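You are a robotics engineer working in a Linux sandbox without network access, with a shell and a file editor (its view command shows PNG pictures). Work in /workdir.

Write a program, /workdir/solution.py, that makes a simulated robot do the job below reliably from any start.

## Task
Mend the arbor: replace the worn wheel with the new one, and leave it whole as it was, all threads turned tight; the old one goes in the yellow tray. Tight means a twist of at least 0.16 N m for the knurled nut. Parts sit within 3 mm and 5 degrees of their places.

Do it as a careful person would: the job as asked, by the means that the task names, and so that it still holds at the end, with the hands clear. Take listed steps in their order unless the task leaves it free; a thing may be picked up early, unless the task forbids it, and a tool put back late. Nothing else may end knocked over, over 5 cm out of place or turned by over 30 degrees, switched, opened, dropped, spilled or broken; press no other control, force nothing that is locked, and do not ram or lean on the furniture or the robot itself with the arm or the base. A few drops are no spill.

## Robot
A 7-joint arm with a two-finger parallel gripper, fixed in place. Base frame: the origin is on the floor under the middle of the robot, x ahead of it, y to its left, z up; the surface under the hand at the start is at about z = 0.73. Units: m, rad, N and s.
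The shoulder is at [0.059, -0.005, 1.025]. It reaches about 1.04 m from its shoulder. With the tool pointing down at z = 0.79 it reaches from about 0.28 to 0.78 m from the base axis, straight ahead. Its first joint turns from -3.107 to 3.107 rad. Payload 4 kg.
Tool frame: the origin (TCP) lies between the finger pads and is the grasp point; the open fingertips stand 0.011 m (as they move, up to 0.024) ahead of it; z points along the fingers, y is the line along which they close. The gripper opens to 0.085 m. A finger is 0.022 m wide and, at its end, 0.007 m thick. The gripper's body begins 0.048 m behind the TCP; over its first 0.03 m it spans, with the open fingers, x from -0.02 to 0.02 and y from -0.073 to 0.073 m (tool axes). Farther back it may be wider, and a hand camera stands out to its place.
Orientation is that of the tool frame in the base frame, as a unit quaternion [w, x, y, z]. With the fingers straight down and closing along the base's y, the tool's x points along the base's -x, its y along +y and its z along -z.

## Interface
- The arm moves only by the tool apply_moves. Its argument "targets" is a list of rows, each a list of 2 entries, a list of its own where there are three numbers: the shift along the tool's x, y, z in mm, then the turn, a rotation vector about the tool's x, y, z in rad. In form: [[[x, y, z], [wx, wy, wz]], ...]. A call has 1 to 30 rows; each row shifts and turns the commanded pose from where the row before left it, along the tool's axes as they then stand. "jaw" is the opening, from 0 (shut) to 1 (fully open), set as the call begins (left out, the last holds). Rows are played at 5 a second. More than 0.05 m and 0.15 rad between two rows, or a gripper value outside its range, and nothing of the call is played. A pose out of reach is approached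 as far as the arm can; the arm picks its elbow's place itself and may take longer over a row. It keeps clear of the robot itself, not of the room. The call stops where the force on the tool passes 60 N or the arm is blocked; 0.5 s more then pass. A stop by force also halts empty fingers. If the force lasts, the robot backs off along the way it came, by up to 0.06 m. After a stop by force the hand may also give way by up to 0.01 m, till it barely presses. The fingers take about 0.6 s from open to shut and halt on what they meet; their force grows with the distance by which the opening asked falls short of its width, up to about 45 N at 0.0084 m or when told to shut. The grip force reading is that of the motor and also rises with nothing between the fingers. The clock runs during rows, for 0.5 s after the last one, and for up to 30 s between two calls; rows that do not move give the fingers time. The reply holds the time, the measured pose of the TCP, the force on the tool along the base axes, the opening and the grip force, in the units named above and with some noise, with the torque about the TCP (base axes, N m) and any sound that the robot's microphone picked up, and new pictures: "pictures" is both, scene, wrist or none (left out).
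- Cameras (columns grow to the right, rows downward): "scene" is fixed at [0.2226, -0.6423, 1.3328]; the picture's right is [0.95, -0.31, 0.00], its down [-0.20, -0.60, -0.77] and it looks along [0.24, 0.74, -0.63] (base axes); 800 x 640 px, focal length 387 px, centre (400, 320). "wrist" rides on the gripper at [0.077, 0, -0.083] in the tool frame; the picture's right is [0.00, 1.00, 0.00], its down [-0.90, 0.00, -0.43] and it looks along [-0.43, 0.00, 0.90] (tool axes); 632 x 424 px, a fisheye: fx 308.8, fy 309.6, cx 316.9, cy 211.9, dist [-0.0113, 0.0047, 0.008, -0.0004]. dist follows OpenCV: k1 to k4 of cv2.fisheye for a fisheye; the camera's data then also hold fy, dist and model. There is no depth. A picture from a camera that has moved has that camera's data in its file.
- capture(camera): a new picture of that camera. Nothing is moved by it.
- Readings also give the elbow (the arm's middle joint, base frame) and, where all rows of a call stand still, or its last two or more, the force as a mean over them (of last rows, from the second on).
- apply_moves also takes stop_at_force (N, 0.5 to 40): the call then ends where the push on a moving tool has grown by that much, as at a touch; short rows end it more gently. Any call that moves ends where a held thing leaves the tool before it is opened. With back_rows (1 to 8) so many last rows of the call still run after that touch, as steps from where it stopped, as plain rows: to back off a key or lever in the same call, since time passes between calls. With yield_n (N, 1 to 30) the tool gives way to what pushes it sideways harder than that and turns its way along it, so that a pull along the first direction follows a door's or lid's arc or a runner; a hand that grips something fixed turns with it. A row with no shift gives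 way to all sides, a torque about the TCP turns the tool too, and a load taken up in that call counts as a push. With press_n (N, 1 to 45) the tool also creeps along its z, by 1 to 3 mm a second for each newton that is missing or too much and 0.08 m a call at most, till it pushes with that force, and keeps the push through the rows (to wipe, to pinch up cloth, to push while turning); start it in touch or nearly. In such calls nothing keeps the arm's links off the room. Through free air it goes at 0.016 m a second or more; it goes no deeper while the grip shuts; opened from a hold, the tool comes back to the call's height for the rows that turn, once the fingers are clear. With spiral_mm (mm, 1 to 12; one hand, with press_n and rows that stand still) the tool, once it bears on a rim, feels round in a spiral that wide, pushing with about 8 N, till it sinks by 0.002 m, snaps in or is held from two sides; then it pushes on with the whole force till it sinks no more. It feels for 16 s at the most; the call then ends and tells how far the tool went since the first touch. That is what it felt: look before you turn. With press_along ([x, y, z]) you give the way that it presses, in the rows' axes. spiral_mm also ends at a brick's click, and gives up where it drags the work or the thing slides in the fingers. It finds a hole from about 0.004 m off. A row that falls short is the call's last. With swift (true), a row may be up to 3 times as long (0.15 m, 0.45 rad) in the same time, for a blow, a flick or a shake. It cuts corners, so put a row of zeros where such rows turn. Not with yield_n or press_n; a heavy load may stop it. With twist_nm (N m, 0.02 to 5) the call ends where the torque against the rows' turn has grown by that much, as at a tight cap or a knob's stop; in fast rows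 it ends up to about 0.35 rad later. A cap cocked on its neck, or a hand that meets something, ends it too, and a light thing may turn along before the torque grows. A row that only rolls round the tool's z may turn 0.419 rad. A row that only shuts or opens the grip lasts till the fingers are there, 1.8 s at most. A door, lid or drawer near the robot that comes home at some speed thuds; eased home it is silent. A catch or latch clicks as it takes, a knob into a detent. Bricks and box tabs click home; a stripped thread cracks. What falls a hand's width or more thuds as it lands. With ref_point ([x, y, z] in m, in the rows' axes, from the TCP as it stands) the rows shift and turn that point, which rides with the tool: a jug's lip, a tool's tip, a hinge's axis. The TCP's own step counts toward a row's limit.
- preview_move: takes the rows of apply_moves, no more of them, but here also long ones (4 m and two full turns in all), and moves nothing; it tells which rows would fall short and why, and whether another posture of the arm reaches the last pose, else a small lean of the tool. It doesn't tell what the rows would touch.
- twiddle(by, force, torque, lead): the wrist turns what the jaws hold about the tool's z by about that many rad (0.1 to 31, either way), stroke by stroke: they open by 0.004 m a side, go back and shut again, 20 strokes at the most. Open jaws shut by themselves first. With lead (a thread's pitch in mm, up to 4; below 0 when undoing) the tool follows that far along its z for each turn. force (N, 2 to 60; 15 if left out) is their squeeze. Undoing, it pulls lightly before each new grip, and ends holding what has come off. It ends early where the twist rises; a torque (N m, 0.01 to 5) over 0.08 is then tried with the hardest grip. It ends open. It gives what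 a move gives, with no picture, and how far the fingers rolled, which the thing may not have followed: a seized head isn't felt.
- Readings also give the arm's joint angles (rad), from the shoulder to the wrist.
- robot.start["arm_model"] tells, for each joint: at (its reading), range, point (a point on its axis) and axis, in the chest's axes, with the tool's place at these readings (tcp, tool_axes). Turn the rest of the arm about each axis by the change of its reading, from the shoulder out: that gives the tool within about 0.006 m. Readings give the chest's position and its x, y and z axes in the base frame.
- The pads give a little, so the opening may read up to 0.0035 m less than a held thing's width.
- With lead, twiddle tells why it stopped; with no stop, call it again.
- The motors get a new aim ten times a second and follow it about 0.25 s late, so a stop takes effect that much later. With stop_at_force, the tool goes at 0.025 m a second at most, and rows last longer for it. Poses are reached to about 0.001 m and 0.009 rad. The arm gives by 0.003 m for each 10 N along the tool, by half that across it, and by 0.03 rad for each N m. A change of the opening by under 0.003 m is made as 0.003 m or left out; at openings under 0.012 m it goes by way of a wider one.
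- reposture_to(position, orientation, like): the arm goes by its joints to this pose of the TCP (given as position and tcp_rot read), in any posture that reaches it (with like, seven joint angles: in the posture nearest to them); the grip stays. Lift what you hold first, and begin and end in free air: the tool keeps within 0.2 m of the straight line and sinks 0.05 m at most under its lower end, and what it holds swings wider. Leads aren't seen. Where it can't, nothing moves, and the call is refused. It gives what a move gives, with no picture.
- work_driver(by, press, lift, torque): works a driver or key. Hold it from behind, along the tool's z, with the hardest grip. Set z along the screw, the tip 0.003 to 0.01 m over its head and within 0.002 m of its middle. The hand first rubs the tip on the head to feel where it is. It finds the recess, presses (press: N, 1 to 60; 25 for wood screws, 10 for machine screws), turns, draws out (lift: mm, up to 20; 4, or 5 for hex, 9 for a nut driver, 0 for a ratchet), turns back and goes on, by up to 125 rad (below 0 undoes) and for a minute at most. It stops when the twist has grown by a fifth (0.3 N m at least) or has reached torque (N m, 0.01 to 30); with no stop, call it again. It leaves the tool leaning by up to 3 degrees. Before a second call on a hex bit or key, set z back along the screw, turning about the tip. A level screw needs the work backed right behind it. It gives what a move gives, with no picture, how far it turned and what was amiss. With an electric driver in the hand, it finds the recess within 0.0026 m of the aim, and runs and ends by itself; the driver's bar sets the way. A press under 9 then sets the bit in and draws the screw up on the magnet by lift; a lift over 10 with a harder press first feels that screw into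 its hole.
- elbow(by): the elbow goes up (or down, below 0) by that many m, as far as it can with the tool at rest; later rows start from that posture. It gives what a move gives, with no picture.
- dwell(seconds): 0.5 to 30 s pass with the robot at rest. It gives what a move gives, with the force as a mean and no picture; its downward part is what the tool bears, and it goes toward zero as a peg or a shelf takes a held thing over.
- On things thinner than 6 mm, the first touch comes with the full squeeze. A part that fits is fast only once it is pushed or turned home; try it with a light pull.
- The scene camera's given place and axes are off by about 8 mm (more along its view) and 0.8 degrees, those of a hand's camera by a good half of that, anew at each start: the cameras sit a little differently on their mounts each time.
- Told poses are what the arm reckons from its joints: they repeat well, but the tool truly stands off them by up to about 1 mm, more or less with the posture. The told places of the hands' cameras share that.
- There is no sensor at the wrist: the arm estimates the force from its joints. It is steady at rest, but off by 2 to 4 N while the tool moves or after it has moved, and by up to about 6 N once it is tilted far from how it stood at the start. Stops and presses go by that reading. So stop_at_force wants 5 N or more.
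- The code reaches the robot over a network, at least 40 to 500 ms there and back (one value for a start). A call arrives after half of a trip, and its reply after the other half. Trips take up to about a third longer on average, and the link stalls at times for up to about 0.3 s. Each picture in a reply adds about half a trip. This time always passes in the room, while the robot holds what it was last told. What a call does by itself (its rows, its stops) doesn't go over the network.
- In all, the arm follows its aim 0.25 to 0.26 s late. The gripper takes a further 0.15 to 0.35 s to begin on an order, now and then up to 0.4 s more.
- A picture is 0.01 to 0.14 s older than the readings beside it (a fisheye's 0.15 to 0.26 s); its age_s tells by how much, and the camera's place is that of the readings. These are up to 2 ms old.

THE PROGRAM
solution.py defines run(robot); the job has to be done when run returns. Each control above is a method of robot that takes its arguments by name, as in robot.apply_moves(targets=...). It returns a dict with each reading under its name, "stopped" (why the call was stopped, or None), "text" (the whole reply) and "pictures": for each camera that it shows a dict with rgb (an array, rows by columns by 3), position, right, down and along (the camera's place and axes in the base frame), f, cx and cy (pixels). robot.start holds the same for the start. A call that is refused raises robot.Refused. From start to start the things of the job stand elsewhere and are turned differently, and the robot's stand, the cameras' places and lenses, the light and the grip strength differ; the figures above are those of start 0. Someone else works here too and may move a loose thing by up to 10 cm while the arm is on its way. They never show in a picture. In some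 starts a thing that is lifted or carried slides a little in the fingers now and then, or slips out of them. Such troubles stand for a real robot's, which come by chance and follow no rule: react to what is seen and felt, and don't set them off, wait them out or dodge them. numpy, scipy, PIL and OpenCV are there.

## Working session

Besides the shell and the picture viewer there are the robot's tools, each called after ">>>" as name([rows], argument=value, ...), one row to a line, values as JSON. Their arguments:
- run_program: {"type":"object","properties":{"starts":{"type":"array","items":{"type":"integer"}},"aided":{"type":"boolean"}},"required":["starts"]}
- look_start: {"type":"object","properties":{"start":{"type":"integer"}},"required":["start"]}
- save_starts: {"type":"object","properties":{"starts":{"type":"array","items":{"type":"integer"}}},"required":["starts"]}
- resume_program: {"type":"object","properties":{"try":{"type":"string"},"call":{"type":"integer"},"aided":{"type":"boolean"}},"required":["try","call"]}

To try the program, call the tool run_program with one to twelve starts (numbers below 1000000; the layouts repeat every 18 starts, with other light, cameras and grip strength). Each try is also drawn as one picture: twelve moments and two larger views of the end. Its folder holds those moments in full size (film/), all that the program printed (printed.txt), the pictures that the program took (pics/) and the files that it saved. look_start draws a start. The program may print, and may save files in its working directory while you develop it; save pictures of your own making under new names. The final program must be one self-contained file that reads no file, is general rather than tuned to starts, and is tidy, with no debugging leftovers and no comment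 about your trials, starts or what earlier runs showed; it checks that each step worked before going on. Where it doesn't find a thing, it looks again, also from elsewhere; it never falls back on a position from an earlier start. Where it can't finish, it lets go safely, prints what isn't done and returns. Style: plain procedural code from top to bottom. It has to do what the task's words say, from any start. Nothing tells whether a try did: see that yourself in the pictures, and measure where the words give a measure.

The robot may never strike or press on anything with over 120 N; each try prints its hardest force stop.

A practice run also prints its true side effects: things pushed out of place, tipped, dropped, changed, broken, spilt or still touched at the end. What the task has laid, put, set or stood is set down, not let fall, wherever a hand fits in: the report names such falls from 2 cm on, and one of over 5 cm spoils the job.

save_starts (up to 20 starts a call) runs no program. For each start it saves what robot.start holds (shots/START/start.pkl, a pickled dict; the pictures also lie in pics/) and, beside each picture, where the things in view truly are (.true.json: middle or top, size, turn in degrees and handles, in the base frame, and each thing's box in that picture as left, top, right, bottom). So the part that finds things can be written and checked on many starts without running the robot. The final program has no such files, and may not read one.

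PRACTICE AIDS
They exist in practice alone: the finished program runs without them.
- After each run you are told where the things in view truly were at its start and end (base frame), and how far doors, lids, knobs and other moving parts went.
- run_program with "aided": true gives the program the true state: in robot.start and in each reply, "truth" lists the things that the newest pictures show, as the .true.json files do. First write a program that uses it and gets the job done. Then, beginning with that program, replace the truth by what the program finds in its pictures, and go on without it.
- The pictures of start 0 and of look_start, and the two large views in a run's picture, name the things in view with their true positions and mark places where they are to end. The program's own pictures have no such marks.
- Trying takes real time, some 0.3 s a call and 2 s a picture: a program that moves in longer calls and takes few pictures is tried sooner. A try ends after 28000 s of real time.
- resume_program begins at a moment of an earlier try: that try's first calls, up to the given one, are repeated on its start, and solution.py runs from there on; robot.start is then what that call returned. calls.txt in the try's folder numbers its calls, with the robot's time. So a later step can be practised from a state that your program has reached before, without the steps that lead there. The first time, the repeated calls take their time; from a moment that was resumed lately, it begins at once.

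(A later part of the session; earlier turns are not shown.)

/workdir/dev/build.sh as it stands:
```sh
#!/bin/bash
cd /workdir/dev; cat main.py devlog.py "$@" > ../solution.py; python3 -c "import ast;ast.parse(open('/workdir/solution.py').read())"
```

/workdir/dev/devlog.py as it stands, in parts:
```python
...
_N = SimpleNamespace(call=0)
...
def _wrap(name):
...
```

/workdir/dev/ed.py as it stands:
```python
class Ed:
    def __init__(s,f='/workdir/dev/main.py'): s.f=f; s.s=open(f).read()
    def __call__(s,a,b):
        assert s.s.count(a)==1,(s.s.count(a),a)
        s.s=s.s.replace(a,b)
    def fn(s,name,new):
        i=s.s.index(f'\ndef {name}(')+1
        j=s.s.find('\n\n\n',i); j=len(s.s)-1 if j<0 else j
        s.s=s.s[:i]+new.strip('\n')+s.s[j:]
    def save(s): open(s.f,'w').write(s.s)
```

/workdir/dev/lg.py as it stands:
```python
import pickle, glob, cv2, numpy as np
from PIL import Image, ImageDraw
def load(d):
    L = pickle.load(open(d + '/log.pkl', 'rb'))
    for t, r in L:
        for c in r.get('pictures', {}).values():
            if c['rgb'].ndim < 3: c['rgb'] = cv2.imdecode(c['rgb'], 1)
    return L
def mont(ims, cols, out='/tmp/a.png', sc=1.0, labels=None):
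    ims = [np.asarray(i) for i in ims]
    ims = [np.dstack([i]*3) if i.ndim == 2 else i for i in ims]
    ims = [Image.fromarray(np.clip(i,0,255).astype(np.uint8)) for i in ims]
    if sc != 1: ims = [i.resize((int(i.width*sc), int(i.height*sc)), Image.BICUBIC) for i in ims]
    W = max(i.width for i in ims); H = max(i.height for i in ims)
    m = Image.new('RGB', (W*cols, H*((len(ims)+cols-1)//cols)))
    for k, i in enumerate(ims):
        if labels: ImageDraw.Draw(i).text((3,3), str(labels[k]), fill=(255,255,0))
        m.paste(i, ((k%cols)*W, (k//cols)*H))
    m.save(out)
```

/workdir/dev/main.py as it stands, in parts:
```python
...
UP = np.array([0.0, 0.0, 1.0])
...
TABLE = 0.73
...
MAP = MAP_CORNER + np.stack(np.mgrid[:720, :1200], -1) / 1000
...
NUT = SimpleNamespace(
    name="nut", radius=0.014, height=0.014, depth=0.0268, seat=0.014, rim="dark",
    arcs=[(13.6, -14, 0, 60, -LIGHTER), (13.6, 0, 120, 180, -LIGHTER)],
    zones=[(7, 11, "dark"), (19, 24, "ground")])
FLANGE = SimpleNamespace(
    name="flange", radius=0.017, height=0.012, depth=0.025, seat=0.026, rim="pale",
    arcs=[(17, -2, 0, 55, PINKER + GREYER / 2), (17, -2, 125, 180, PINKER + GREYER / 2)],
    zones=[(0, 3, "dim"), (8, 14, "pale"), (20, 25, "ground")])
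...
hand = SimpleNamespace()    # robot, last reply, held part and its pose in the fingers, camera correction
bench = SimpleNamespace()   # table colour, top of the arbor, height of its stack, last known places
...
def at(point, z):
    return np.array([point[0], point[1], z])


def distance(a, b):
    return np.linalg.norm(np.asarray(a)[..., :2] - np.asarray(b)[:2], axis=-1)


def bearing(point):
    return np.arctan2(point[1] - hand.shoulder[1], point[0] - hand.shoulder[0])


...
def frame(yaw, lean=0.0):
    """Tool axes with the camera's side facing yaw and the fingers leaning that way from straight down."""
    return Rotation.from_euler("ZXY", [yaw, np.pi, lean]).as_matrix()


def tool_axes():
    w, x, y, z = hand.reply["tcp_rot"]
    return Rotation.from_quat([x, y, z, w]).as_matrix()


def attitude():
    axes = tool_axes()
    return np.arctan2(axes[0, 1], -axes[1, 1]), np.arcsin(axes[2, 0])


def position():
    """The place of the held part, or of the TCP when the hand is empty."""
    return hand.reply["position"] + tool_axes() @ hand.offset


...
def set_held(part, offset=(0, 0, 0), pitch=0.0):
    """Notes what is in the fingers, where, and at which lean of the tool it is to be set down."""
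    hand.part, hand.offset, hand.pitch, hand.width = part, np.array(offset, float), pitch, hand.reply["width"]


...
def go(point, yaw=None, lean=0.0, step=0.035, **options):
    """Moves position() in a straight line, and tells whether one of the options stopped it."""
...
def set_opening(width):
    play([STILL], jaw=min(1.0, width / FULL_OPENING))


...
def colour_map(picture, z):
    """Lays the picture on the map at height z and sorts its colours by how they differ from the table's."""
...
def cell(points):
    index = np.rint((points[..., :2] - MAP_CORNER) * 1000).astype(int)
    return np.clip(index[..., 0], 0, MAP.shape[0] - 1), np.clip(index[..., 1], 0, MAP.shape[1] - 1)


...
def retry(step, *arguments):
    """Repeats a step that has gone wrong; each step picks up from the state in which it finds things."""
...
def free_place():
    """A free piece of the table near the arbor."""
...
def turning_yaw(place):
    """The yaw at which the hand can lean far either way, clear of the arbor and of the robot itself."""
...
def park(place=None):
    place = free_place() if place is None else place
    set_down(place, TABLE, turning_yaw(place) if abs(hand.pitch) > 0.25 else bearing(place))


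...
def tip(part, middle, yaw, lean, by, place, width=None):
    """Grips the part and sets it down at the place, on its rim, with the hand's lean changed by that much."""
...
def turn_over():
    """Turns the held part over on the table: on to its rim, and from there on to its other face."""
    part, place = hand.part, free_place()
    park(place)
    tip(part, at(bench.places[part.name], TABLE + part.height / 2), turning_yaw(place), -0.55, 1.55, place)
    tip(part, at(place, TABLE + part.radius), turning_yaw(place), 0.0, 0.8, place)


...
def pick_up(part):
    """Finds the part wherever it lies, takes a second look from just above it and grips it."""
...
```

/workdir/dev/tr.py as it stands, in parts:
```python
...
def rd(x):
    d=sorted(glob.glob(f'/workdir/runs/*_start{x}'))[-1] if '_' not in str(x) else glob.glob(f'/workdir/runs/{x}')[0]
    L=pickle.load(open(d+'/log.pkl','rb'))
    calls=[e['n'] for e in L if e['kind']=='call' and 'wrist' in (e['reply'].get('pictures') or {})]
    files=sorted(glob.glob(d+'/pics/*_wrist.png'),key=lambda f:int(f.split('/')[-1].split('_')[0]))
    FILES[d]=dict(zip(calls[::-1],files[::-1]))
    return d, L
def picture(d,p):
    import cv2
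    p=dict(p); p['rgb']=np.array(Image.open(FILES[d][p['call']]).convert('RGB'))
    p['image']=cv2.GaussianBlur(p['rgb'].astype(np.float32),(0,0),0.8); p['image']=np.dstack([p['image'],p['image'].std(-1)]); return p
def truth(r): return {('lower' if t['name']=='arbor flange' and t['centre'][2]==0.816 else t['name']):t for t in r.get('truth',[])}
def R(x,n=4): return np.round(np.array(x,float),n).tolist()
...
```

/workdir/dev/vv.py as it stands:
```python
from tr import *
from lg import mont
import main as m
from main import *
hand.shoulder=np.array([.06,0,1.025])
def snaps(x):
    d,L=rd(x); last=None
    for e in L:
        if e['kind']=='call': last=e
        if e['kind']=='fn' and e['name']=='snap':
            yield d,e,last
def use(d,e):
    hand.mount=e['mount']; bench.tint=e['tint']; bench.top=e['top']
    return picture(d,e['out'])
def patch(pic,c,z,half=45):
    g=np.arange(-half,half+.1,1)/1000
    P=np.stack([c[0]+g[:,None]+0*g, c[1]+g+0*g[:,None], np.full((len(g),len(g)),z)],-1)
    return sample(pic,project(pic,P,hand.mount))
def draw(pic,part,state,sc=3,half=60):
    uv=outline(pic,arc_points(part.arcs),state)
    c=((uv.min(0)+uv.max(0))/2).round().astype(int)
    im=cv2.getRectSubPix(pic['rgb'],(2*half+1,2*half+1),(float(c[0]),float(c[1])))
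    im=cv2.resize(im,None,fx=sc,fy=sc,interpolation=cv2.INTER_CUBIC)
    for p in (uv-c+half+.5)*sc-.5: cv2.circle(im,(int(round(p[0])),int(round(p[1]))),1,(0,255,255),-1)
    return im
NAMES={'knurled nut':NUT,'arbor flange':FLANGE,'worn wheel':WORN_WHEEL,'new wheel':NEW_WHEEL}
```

```bash
cd /workdir/dev; cat > t14.py <<'EOF'
from vv import *
from collections import Counter
tot=Counter()
for dd in sorted(glob.glob(f'/workdir/runs/{sys.argv[1]}_start*')):
    d,L=rd(dd.split('/')[-1]); gentle=False; T={}; pend=None; out=[]; prev=None; lifts=Counter(); t0=0
    for e in L:
        if e['kind']=='mode': gentle=e['gentle']
        if e['kind']=='call':
            if e['part'] and prev and not prev['part'] and e['name']!='capture' and 'jaw' not in e['kw']: lifts[gentle]+=1; t0=prev['reply'].get('time_s'); before=dict(T)
            if e['name']=='capture':
                t=truth(e['reply']); T.update(t)
                if pend and pend[0] in t and t[pend[0]]['centre'][2]<0.86:
                    k,p,g,n,b,s=pend; c=t[k]['centre']; out.append(f"   {n} {'G' if g else 'S'} {k[-6:]} z{p[2]:.2f} d{distance(c,p)*1000:.0f} tilt {b}->{t[k]['tilt']} {c} {s}"); pend=None
            elif e['chain'][-1]=='play' and len(e['kw']['targets'])==4 and 'jaw' in e['kw']:
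                k=[k for k,p in NAMES.items() if p.name==e['part']][0]
                if pend: out.append(f"   {pend[3]} {pend[0]} again")
                pend=(k,prev['reply']['position'],gentle,e['n'],before.get(k,{}).get('tilt'),f"dt{prev['reply']['time_s']-t0:.1f} w{prev['reply']['width']} {'>'.join(prev['chain'][-4:-2])} {str(prev['reply']['stopped'])[11:30]}"); tot['slip',gentle]+=1
            if e['name']!='capture': prev=e
    if pend: out.append(f"   {pend[3]} {pend[0]} {pend[2]} {pend[1]} lost")
    print(dd[-9:],dict(lifts)); print('\n'.join(out)); tot.update({('lift',k):v for k,v in lifts.items()})
print(tot)
EOF
python3 t14.py 021
```

```text
start1003 {False: 14, True: 10}
   135 S ed nut z0.90 d10 tilt 0->0 [0.596, 0.01, 0.737] dt5.0 w0.0 retry>travel row 5: the held thi
   245 S ed nut z0.90 d210 tilt 0->180 [0.553, 0.223, 0.737] dt3.3 w0.0 travel>rise row 4: the held thi
   366 S flange z0.90 d24 tilt 0->0 [0.574, -0.032, 0.736] dt11.2 w0.0 set_down>travel row 4: the held thi
   401 G ed nut z0.80 d37 tilt 180->180 [0.589, -0.004, 0.737] dt2.0 w0.022 retry>pick_up row 3: the held thi
   502 G ed nut z0.90 d20 tilt 179->180 [0.596, 0.025, 0.737] dt7.9 w0.0224 look>travel row 4: the held thi
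start1009 {False: 11, True: 13}
   72 S ed nut z0.90 d69 tilt 0->180 [0.576, -0.15, 0.737] dt6.2 w0.0 set_down>travel row 19: the held th
   376 arbor flange again
   392 arbor flange again
   408 G flange z0.90 d27 tilt 0->0 [0.597, -0.085, 0.736] dt2.8 w0.0288 travel>rise 
   507 arbor flange again
   523 arbor flange True [0.5799, -0.0808, 0.9009] lost
start1022 {False: 15, True: 10}
   154 S flange z0.80 d6 tilt 0->0 [0.426, -0.109, 0.736] dt1.3 w0.0 retry>pick_up row 3: the held thi
   191 G ed nut z0.90 d8 tilt 0->0 [0.377, 0.006, 0.737] dt7.1 w0.0224 look>travel row 7: the held thi
   247 S ed nut z0.90 d10 tilt 0->0 [0.44, 0.047, 0.737] dt4.7 w0.0 retry>travel row 7: the held thi
   329 G flange z0.76 d1 tilt 0->0 [0.421, 0.177, 0.736] dt16.6 w0.0271 set_down>lower row 13: the held th
   483 S ed nut z0.90 d8 tilt 0->0 [0.432, 0.057, 0.737] dt4.4 w0.0 retry>travel row 5: the held thi
   497 S ed nut z0.90 d11 tilt 0->0 [0.447, 0.042, 0.737] dt4.7 w0.0 retry>travel row 6: the held thi
start1023 {False: 13, True: 10}
   94 S flange z0.78 d1 tilt 0->0 [0.508, -0.112, 0.736] dt7.4 w0.0 set_down>lower row 6: the held thi
   134 S ed nut z0.90 d225 tilt 0->180 [0.388, 0.169, 0.737] dt2.7 w0.0 travel>rise row 4: the held thi
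   277 G ed nut z0.90 d29 tilt 180->180 [0.502, -0.044, 0.737] dt7.0 w0.0228 look>travel row 5: the held thi
   379 G ed nut z0.90 d36 tilt 180->180 [0.454, -0.023, 0.737] dt9.3 w0.0232 set_down>travel row 3: the held thi
   456 S flange z0.80 d13 tilt 0->0 [0.472, -0.121, 0.736] dt1.3 w0.0 retry>pick_up row 3: the held thi
start1042 {False: 13, True: 9}
   92 S flange z0.90 d163 tilt 0->0 [0.648, 0.012, 0.736] dt4.0 w0.0 set_down>travel row 5: the held thi
   217 S ed nut z0.90 d4 tilt 0->0 [0.613, -0.07, 0.737] dt4.8 w0.0 retry>travel row 9: the held thi
   415 S flange z0.90 d16 tilt 0->0 [0.56, 0.017, 0.736] dt2.4 w0.022 travel>rise row 4: the held thi
   472 G flange z0.90 d25 tilt 0->0 [0.528, -0.062, 0.736] dt7.3 w0.0288 look>travel row 9: the held thi
start2002 {False: 11, True: 10}
   294 G flange z0.90 d3 tilt 0->0 [0.524, -0.017, 0.736] dt2.7 w0.0287 travel>rise row 4: the held thi
   392 G flange z0.90 d16 tilt 0->0 [0.551, -0.061, 0.736] dt6.5 w0.0281 look>travel row 3: the held thi
start2003 {False: 11, True: 9}
   197 G flange z0.90 d54 tilt 0->0 [0.506, -0.085, 0.736] dt2.7 w0.0288 travel>rise row 4: the held thi
   376 G flange z0.80 d3 tilt 0->0 [0.492, -0.029, 0.736] dt1.2 w0.0288 retry>pick_up row 3: the held thi
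   453 G ed nut z0.90 d102 tilt 0->90 [0.512, -0.046, 0.744] dt2.7 w0.0232 travel>rise row 4: the held thi
start2005 {False: 3}
   72 S ed nut z0.90 d684 tilt 0->90 [-0.101, -0.308, 0.014] dt3.5 w0.0 set_down>travel row 9: the held thi
start2007 {False: 15, True: 9}
   219 S ed nut z0.90 d12 tilt 0->0 [0.618, -0.044, 0.737] dt2.4 w0.0 travel>rise row 4: the held thi
   234 S ed nut z0.90 d21 tilt 0->0 [0.619, -0.051, 0.737] dt6.3 w0.0 look>travel row 5: the held thi
   333 S ed nut z0.90 d3 tilt 0->180 [0.544, -0.038, 0.737] dt7.3 w0.0 look>travel row 9: the held thi
   410 G flange z0.90 d12 tilt 0->0 [0.637, -0.112, 0.736] dt5.0 w0.0263 retry>travel row 9: the held thi
   463 S flange z0.80 d20 tilt 0->0 [0.582, -0.137, 0.736] dt1.2 w0.0 retry>pick_up row 3: the held thi
1_start58 {False: 13, True: 9}
   141 S ed nut z0.77 d1 tilt 0->0 [0.523, -0.077, 0.737] dt13.8 w0.0 set_down>lower row 12: the held th
   273 S flange z0.90 d148 tilt 0->0 [0.478, 0.139, 0.736] dt2.8 w0.0 travel>rise row 4: the held thi
   317 G ed nut z0.77 d8 tilt 0->0 [0.521, -0.088, 0.737] dt15.6 w0.0235 set_down>lower row 2: the force on
1_start59 {False: 18}
   92 S flange z0.90 d693 tilt 0->90 [0.549, 0.678, 0.747] dt4.1 w0.0 set_down>travel row 5: the held thi
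   490 S ed nut z0.90 d12 tilt 0->90 [0.533, 0.061, 0.744] dt4.6 w0.0 retry>travel row 6: the held thi
   903 S ed nut z0.77 d1 tilt 180->180 [0.508, 0.047, 0.737] dt14.1 w0.0 set_down>lower row 11: the held th
   1540 S ed nut z0.90 d22 tilt 180->180 [0.484, 0.049, 0.737] dt9.6 w0.0 set_down>travel row 3: the held thi
   1878 S ed nut z0.90 d11 tilt 180->180 [0.497, 0.044, 0.737] dt9.7 w0.0 set_down>travel row 3: the held thi
   2240 S ed nut z0.80 d11 tilt 180->90 [0.503, 0.057, 0.744] dt1.3 w0.0 retry>pick_up row 3: the held thi
1_start61 {False: 22, True: 9}
   73 S ed nut z0.82 d67 tilt 0->180 [0.489, -0.043, 0.737] dt7.0 w0.0 set_down>travel row 3: the held thi
   90 arbor flange again
   92 S flange z0.90 d1 tilt 0->0 [0.633, -0.15, 0.844] dt4.0 w0.0 travel>rise row 2: the held thi
   108 S flange z0.90 d0 tilt 0->0 [0.633, -0.15, 0.844] dt2.5 w0.0 take_off>lift_off row 9: the held thi
   141 S  wheel z0.90 d200 tilt 0->0 [0.547, -0.33, 0.742] dt2.8 w0.04 take_off>lift_off row 12: the held th
   218 S flange z0.90 d24 tilt 0->0 [0.445, -0.087, 0.736] dt7.5 w0.0012 look>travel row 8: the held thi
   238 S flange z0.83 d15 tilt 0->0 [0.484, -0.131, 0.736] dt9.7 w0.0035 set_down>travel row 3: the held thi
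   254 S flange z0.90 d10 tilt 0->0 [0.427, -0.097, 0.736] dt7.1 w0.0223 look>travel row 9: the held thi
   350 S flange z0.90 d9 tilt 0->0 [0.508, -0.119, 0.736] dt4.5 w0.0 retry>travel row 7: the held thi
   363 S flange z0.90 d108 tilt 0->180 [0.595, -0.054, 0.736] dt2.4 w0.0 travel>rise row 4: the held thi
   447 G ed nut z0.90 d88 tilt 180->0 [0.401, -0.095, 0.737] dt8.9 w0.0235 set_down>travel row 4: the held thi
Counter({('lift', False): 159, ('lift', True): 98, ('slip', False): 37, ('slip', True): 20})
```

```bash
cd /workdir/dev; cat > t15.py <<'EOF'
from vv import *
ims=[];labs=[]
for run,n,c,part in (('021_start2003',480,(.512,-.046),NUT),('021_start2003',488,(.654,.53),NUT),('021_start2005',147,(.628,-.1855),NUT),('021_start59',183,(.5406,.28),FLANGE)):
    for d,e,last in snaps(run):
        if last['n']==n:
            c=np.array(c); pic=use(d,e); col=colour_map(pic,TABLE+part.radius); i,j=cell(c)
            ims.append(cv2.resize(patch(pic,c,TABLE+part.radius,60)[...,:3],None,fx=3,fy=3))
            cut=lambda m:m[i-60:i+61,max(j-60,0):j+61]*255
            ims.append(cv2.resize(np.dstack([cut(col['ground']),cut(col['dark']),cut(col['pale'])]),None,fx=3,fy=3,interpolation=0))
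            labs+=[f"{run} {n}",'']; break
mont(ims,4,labels=labs)
EOF
python3 t15.py
```

```text
(no output)
```

View /tmp/a.png

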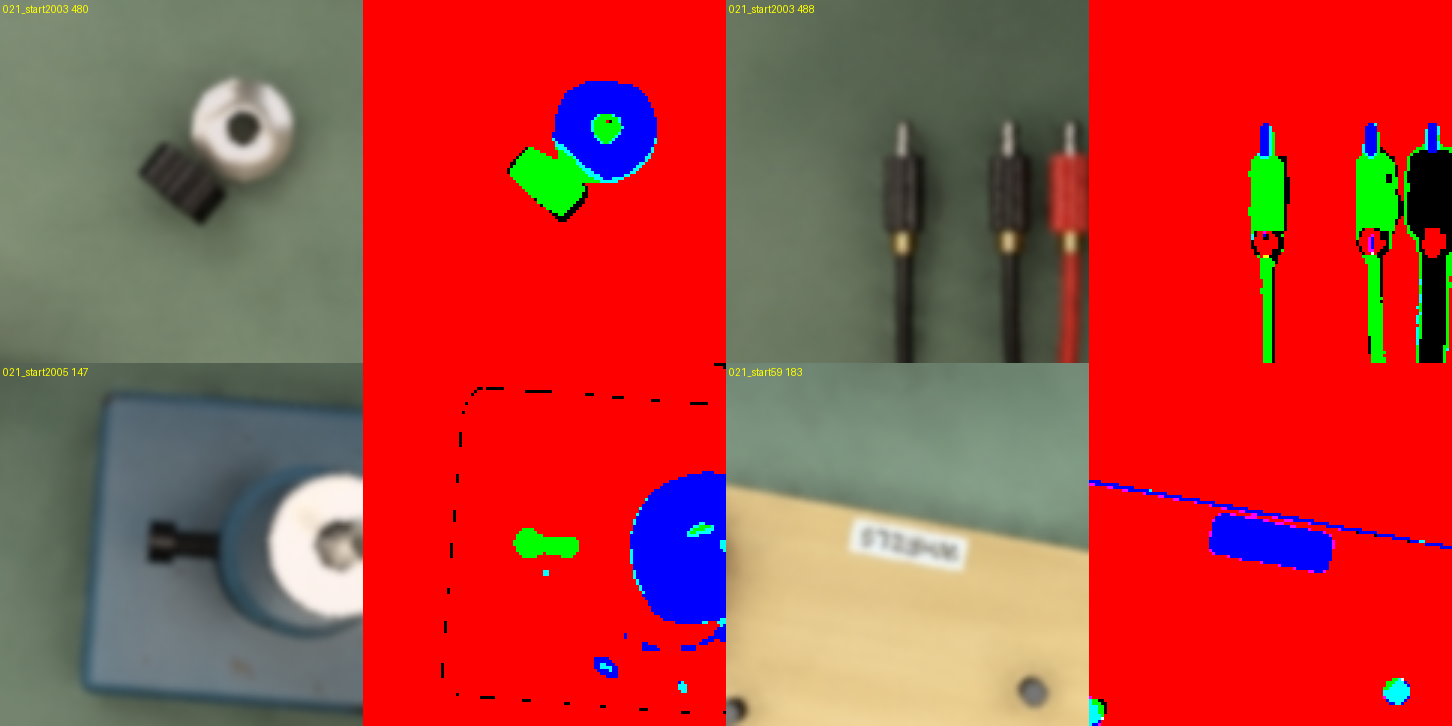

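```bash
cd /workdir/dev; cat > /tmp/e.py <<'EOF'
import sys; sys.path.insert(0,'/workdir/dev')
from ed import Ed
r=Ed()
r.fn('standing_outline','''
def standing_outline(picture, part):
    """The middle and the axis of the nearest patch that looks like the part on its rim and is not part of a lead."""
    colours, eye = colour_map(picture, TABLE + part.radius), picture["position"]
    colour, shortest = part.rim
    patches = cv2.morphologyEx(cv2.medianBlur(colours[colour], 5), cv2.MORPH_OPEN, np.ones((5, 5)))
    found = []
    for contour in cv2.findContours(patches, cv2.RETR_LIST, cv2.CHAIN_APPROX_SIMPLE)[0]:
        middle, size, angle = cv2.minAreaRect(MAP[contour[:, 0, 1], contour[:, 0, 0]].astype(np.float32))
        axis = frame(np.radians(angle))[:, 1 if size[0] > size[1] else 0]
        slant = 2 * part.radius * distance(middle, eye) / (eye[2] - TABLE)
        ends = np.outer(part.radius + np.arange(3, 30) / 1000, np.cross(axis, UP))
        joined = min(1 - colours["ground"][cell(at(middle, 0) + side * ends)].mean() for side in (1, -1))
        if (shortest / 1000 < max(size) < 2 * part.radius + 0.003 + slant / 4 and joined < 0.15
                and part.height - 0.005 < min(size) < part.height + 0.004 + slant):
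            found.append((np.array(middle), axis))
    return min(found, key=lambda patch: distance(patch[0], eye), default=(None, None))
''')
r('rim="dark"','rim=("black", 23)'); r('rim="pale"','rim=("pale", 20)'); r('rim="brown"','rim=("brown", 44)'); r('rim="pink"','rim=("pink", 44)')
r('''    colours["ground"] = colours["table"] | colours["wood"] | colours["yellow"] | colours["blue"]
''','''    colours["ground"] = colours["table"] | colours["wood"] | colours["yellow"] | colours["blue"]
    colours["black"] = ~colours["ground"] & (red < 0.36) & (light < -0.4)
''')
r.save()
EOF
python3 /tmp/e.py; cat > t13.py <<'EOF'
from vv import *
from multiprocessing import Pool
def work(run):
  out=[]; done=set()
  for d,e,last in snaps(run):
    T=truth(last['reply']); key=(tuple(np.round(e['out']['position'],2)),tuple(tuple(T[n]['centre']) for n in NAMES if n in T))
    if key in done or last['part'] or e['out']['position'][2]<0.99 or e['tint'] is None: continue
    done.add(key); pic=use(d,e); eye=pic['position']
    for name,part in NAMES.items():
        st=name in T and 60<T[name]['tilt']<120 and T[name]['centre'][2]>0.7
        if not st and (len(done)%3 or part.radius>0.02 and len(done)%9): continue
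        mid,ax=standing_outline(pic,part)
        c=np.array(T[name]['centre']) if st else None
        if st and distance(eye,c)<0.15: out.append(('T',run,last['n'],name,round(float(distance(eye,c)),2),None if mid is None else R((mid-c[:2])*1000,1)))
        if mid is not None and (not st or distance(mid,c)>0.01): out.append(('F',run,last['n'],name,round(float(distance(eye,mid)),2),R(mid,2)))
    if len(done)>70: break
  return out
if __name__=='__main__':
    runs=[d.split('/')[-1] for p in sys.argv[1:] for d in sorted(glob.glob(f'/workdir/runs/{p}*'))]
    with Pool(8) as p: res=sum(p.map(work,runs),[])
    pickle.dump(res,open('/tmp/st.pkl','wb'))
    from collections import defaultdict
    g=defaultdict(list)
    for r in res:
        if r[0]=='T': g[r[1],r[3]].append(f"{r[2]}:{r[4]}:{r[5] if r[5] is None or r[4]<0.03 or max(map(abs,r[5]))>4 else 'ok'}")
    for k,v in g.items(): print(k,' '.join(v[:9]))
    F=[r for r in res if r[0]=='F']; print(len(F),'false;', 'near:',[r[1:] for r in F if r[4]<0.06])
    from collections import Counter; print(Counter((r[3]) for r in F))
EOF
nproc; time python3 t13.py 016_start1023 017 020 021_start2003 021_start2005 021_start59
```

```text
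2
('016_start1023', 'knurled nut') 80:0.08:ok 147:0.08:ok 172:0.01:[0.0, -0.3] 174:0.01:[1.1, -0.3] 176:0.06:ok 184:0.12:ok 186:0.02:[-0.0, -0.6] 222:0.06:ok
('017_start56', 'arbor flange') 24:0.01:[-1.3, 0.7] 26:0.08:ok
('017_start56', 'knurled nut') 79:0.01:[-0.5, -0.3] 81:0.08:ok
('017_start56', 'new wheel') 152:0.04:ok 154:0.09:ok
('020_start1003', 'new wheel') 159:0.01:[-1.2, 0.7] 161:0.01:[-0.8, 0.9] 167:0.12:[-3.7, 4.1]
('020_start1003', 'knurled nut') 267:0.09:ok 269:0.09:ok 271:0.08:ok 283:0.01:[0.3, 1.1] 289:0.09:ok
('020_start1009', 'new wheel') 169:0.02:[0.1, 1.3] 171:0.02:[0.3, 2.0] 177:0.14:[0.3, 7.0] 189:0.07:ok
('020_start1023', 'knurled nut') 276:0.09:ok 278:0.09:ok 286:0.14:ok 288:0.14:ok 296:0.13:ok 300:0.01:[-1.4, -0.9] 351:0.01:[-0.9, -0.4] 353:0.02:[-0.1, -0.1] 355:0.15:None
('020_start1024', 'new wheel') 155:0.02:[-1.6, 0.4] 157:0.02:[-1.1, 1.0] 159:0.07:ok 167:0.01:[-1.5, -0.0] 169:0.11:ok 177:0.11:ok
('020_start1039', 'new wheel') 155:0.02:[-1.8, -0.5] 157:0.02:[-1.5, -1.0] 163:0.14:[-5.4, 4.5] 175:0.15:[0.7, -6.6]
('020_start1042', 'knurled nut') 395:0.14:ok 411:0.02:[0.5, -1.0] 482:0.08:ok 484:0.08:ok 486:0.06:ok 494:0.02:[2.5, -0.5] 496:0.11:ok 504:0.09:ok
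('020_start2003', 'knurled nut') 184:0.12:ok 209:0.14:ok 234:0.09:ok 236:0.09:ok 238:0.09:ok 246:0.02:[0.6, -0.2] 256:0.09:ok 260:0.02:[0.7, -0.3] 266:0.02:[0.8, 0.0]
('020_start2007', 'new wheel') 157:0.01:[-0.2, -1.0] 159:0.01:[-0.1, -0.7] 161:0.05:ok 169:0.02:[0.1, -0.3] 171:0.13:ok 179:0.08:ok 196:0.01:[-0.2, -0.4] 198:0.01:[-0.5, -0.5] 200:0.05:ok
('020_start2007', 'knurled nut') 304:0.02:[-0.8, -1.0] 306:0.02:[-0.5, -1.2] 308:0.05:ok 316:0.15:ok 326:0.02:[-1.9, -0.6]
('021_start2003', 'knurled nut') 456:0.1:ok 458:0.1:ok 460:0.13:ok 468:0.06:None 476:0.09:ok 480:0.02:[-1.0, 2.5] 484:0.13:ok 583:0.07:None 587:0.02:[-1.0, 2.5]
('021_start59', 'knurled nut') 493:0.02:[-0.3, 0.7] 495:0.02:[-0.3, 0.7] 497:0.12:ok 505:0.01:[-0.1, 0.3] 507:0.09:ok 515:0.02:[-0.2, 0.5]
245 false; near: [('020_start1022', 207, 'knurled nut', 0.05, [0.42, 0.02]), ('020_start1023', 280, 'arbor flange', 0.04, [0.67, -0.02]), ('021_start2003', 488, 'knurled nut', 0.03, [0.66, 0.57]), ('021_start2003', 499, 'knurled nut', 0.03, [0.66, 0.57]), ('021_start2003', 534, 'knurled nut', 0.01, [0.66, 0.54]), ('021_start2003', 606, 'knurled nut', 0.01, [0.65, 0.55]), ('021_start2003', 649, 'knurled nut', 0.01, [0.64, 0.55]), ('021_start59', 296, 'arbor flange', 0.05, [0.67, 0.03]), ('021_start59', 497, 'arbor flange', 0.05, [0.68, 0.03]), ('021_start59', 1069, 'arbor flange', 0.01, [0.67, 0.03])]
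Counter({'arbor flange': 128, 'knurled nut': 84, 'worn wheel': 26, 'new wheel': 7})
real	0m32.659s
user	0m59.139s
sys	0m5.003s
```

```bash
cd /workdir/dev; cat > t15.py <<'EOF'
from vv import *
ims=[];labs=[]
for run,n,part in (('021_start2003',488,NUT),('021_start2003',534,NUT),('021_start59',1069,FLANGE),('020_start1022',207,NUT),('020_start1023',280,FLANGE),('021_start2003',606,NUT)):
    for d,e,last in snaps(run):
        if last['n']==n:
            pic=use(d,e); c=standing_outline(pic,part)[0]; col=colour_map(pic,TABLE+part.radius); i,j=cell(c)
            ims.append(cv2.resize(patch(pic,c,TABLE+part.radius,60)[...,:3],None,fx=2,fy=2))
            cut=lambda m:m[i-60:i+61,max(j-60,0):j+61]*255
            ims.append(cv2.resize(np.dstack([cut(col['ground']),cut(col['black']),cut(col['pale'])]),None,fx=2,fy=2,interpolation=0))
            labs+=[f"{run} {n}",'']; break
mont(ims,6,labels=labs)
EOF
python3 t15.py
```

```text
(no output)
```

View /tmp/a.png

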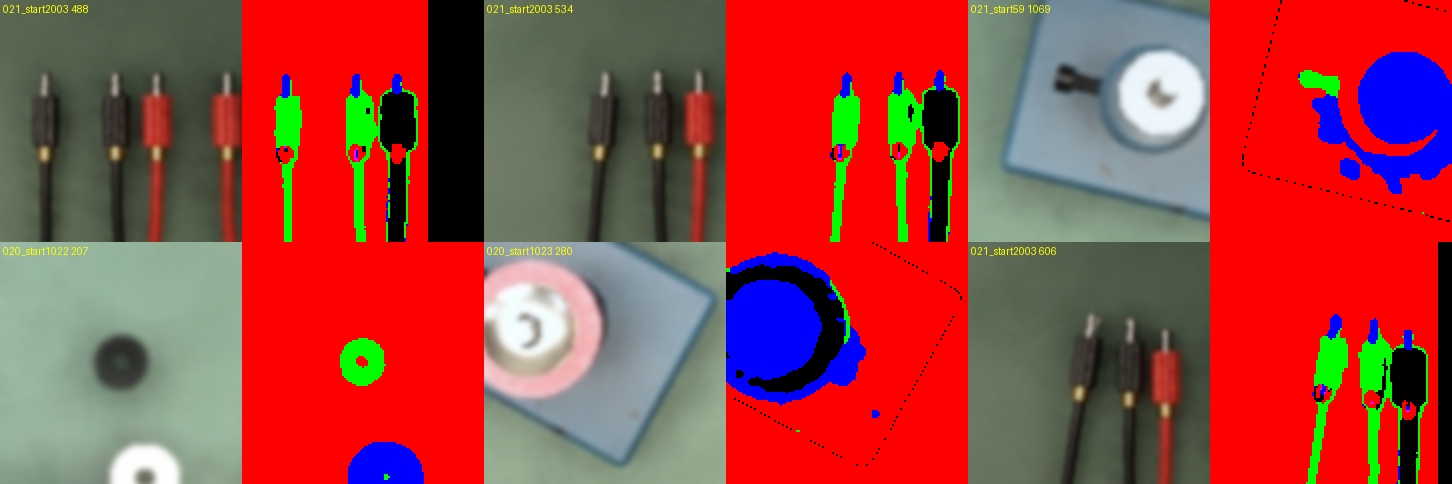

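```bash
cd /workdir/dev; cat > /tmp/e.py <<'EOF'
import sys; sys.path.insert(0,'/workdir/dev')
from ed import Ed
r=Ed()
r('np.arange(3, 30) / 1000','np.arange(2, 14) / 1000')
r('''        if (shortest / 1000 < max(size) < 2 * part.radius + 0.003 + slant / 4 and joined < 0.15
                and part.height - 0.005 < min(size) < part.height + 0.004 + slant):''',
'''        if (shortest / 1000 < max(size) < 2 * part.radius + 0.003 + slant / 4
                and part.height - 0.005 < min(size) < part.height + 0.004 + slant
                and joined < 0.25 and distance(middle, bench.top) > 0.045):''')
r('''def release(part):''','''def carry(part, offset):
    """Eases the grip for carrying, since a hard one flicks a sliding part away."""
    set_opening(hand.reply["width"] - 0.004)
    set_held(part, offset)


def release(part):''')
r('''    set_held(part, [0, 0, part.depth - part.height])''','''    carry(part, [0, 0, part.depth - part.height])''')
r('''    set_held(part, tool_axes().T @ (place - position()) * [1, 0, 1])''','''    carry(part, tool_axes().T @ (place - position()) * [1, 0, 1])''')
r('''turning_yaw(place) if abs(hand.pitch) > 0.25 else bearing(place))''','''turning_yaw(place) if abs(hand.pitch) > 0.1 else attitude()[0])''')
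r('''    if part is NUT:
        go(position() - 0.0025 * UP''','''    if part is NUT:
        set_opening(0.0)
        go(position() - 0.0025 * UP''')
r('''# arcs: radius''','''# rim: its colour and least length, seen from above when the part stands on it.
# arcs: radius''')
r.save()
EOF
python3 /tmp/e.py; python3 t13.py 016_start1023 017 020 021_start2003 021_start2005 021_start59 | cut -c1-250 | tail -8
cat > /tmp/sab.py <<'EOF'
_put_on = put_on
_N.done = False
def _stand(part):
    if not hand.part: pick_up(part)
    place = free_place(); park(place)
    tip(part, at(bench.places[part.name], TABLE + part.height / 2), turning_yaw(place), -0.55, 1.55, place)
def _flip(part):
    if not hand.part: pick_up(part)
    turn_over()
def put_on(part):
    if not _N.done:
        _N.done = True
        mode = int(bench.top[0] * 1e5) % 2
        print("mode", mode)
        retry(_stand if mode else _flip, FLANGE); bench.fallen.add(FLANGE.name)
        retry(_flip if mode else _stand, NUT); bench.fallen.add(NUT.name)
    return _put_on(part)
for _n in ("pick_up", "lay_flat", "turn_over"): _wrap(_n)
EOF
./build.sh /tmp/sab.py
```

```text
('020_start1042', 'knurled nut') 395:0.14:ok 411:0.02:[0.5, -1.0] 482:0.08:ok 484:0.08:ok 486:0.06:ok 494:0.02:[2.5, -0.5] 496:0.11:ok 504:0.09:ok
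('020_start2003', 'knurled nut') 184:0.12:ok 209:0.14:ok 234:0.09:ok 236:0.09:ok 238:0.09:ok 246:0.02:[0.6, -0.2] 256:0.09:ok 260:0.02:[0.7, -0.3] 266:0.02:[0.8, 0.0]
('020_start2007', 'new wheel') 157:0.01:[-0.2, -1.0] 159:0.01:[-0.1, -0.7] 161:0.05:ok 169:0.02:[0.1, -0.3] 171:0.13:ok 179:0.08:ok 196:0.01:[-0.2, -0.4] 198:0.01:[-0.5, -0.5] 200:0.05:ok
('020_start2007', 'knurled nut') 304:0.02:[-0.8, -1.0] 306:0.02:[-0.5, -1.2] 308:0.05:ok 316:0.15:ok 326:0.02:[-1.9, -0.6]
('021_start2003', 'knurled nut') 456:0.1:ok 458:0.1:ok 460:0.13:ok 468:0.06:None 476:0.09:ok 480:0.02:[-1.0, 2.5] 484:0.13:ok 583:0.07:None 587:0.02:[-1.0, 2.5]
('021_start59', 'knurled nut') 493:0.02:[-0.3, 0.7] 495:0.02:[-0.3, 0.7] 497:0.12:ok 505:0.01:[-0.1, 0.3] 507:0.09:ok 515:0.02:[-0.2, 0.5]
213 false; near: [('020_start1003', 279, 'knurled nut', 0.03, [0.44, 0.01]), ('020_start1022', 207, 'knurled nut', 0.05, [0.42, 0.02]), ('021_start2003', 488, 'knurled nut', 0.03, [0.66, 0.57]), ('021_start2003', 499, 'knurled nut', 0.03, [0.66, 0.57
Counter({'arbor flange': 108, 'knurled nut': 78, 'worn wheel': 26, 'new wheel': 1})
```

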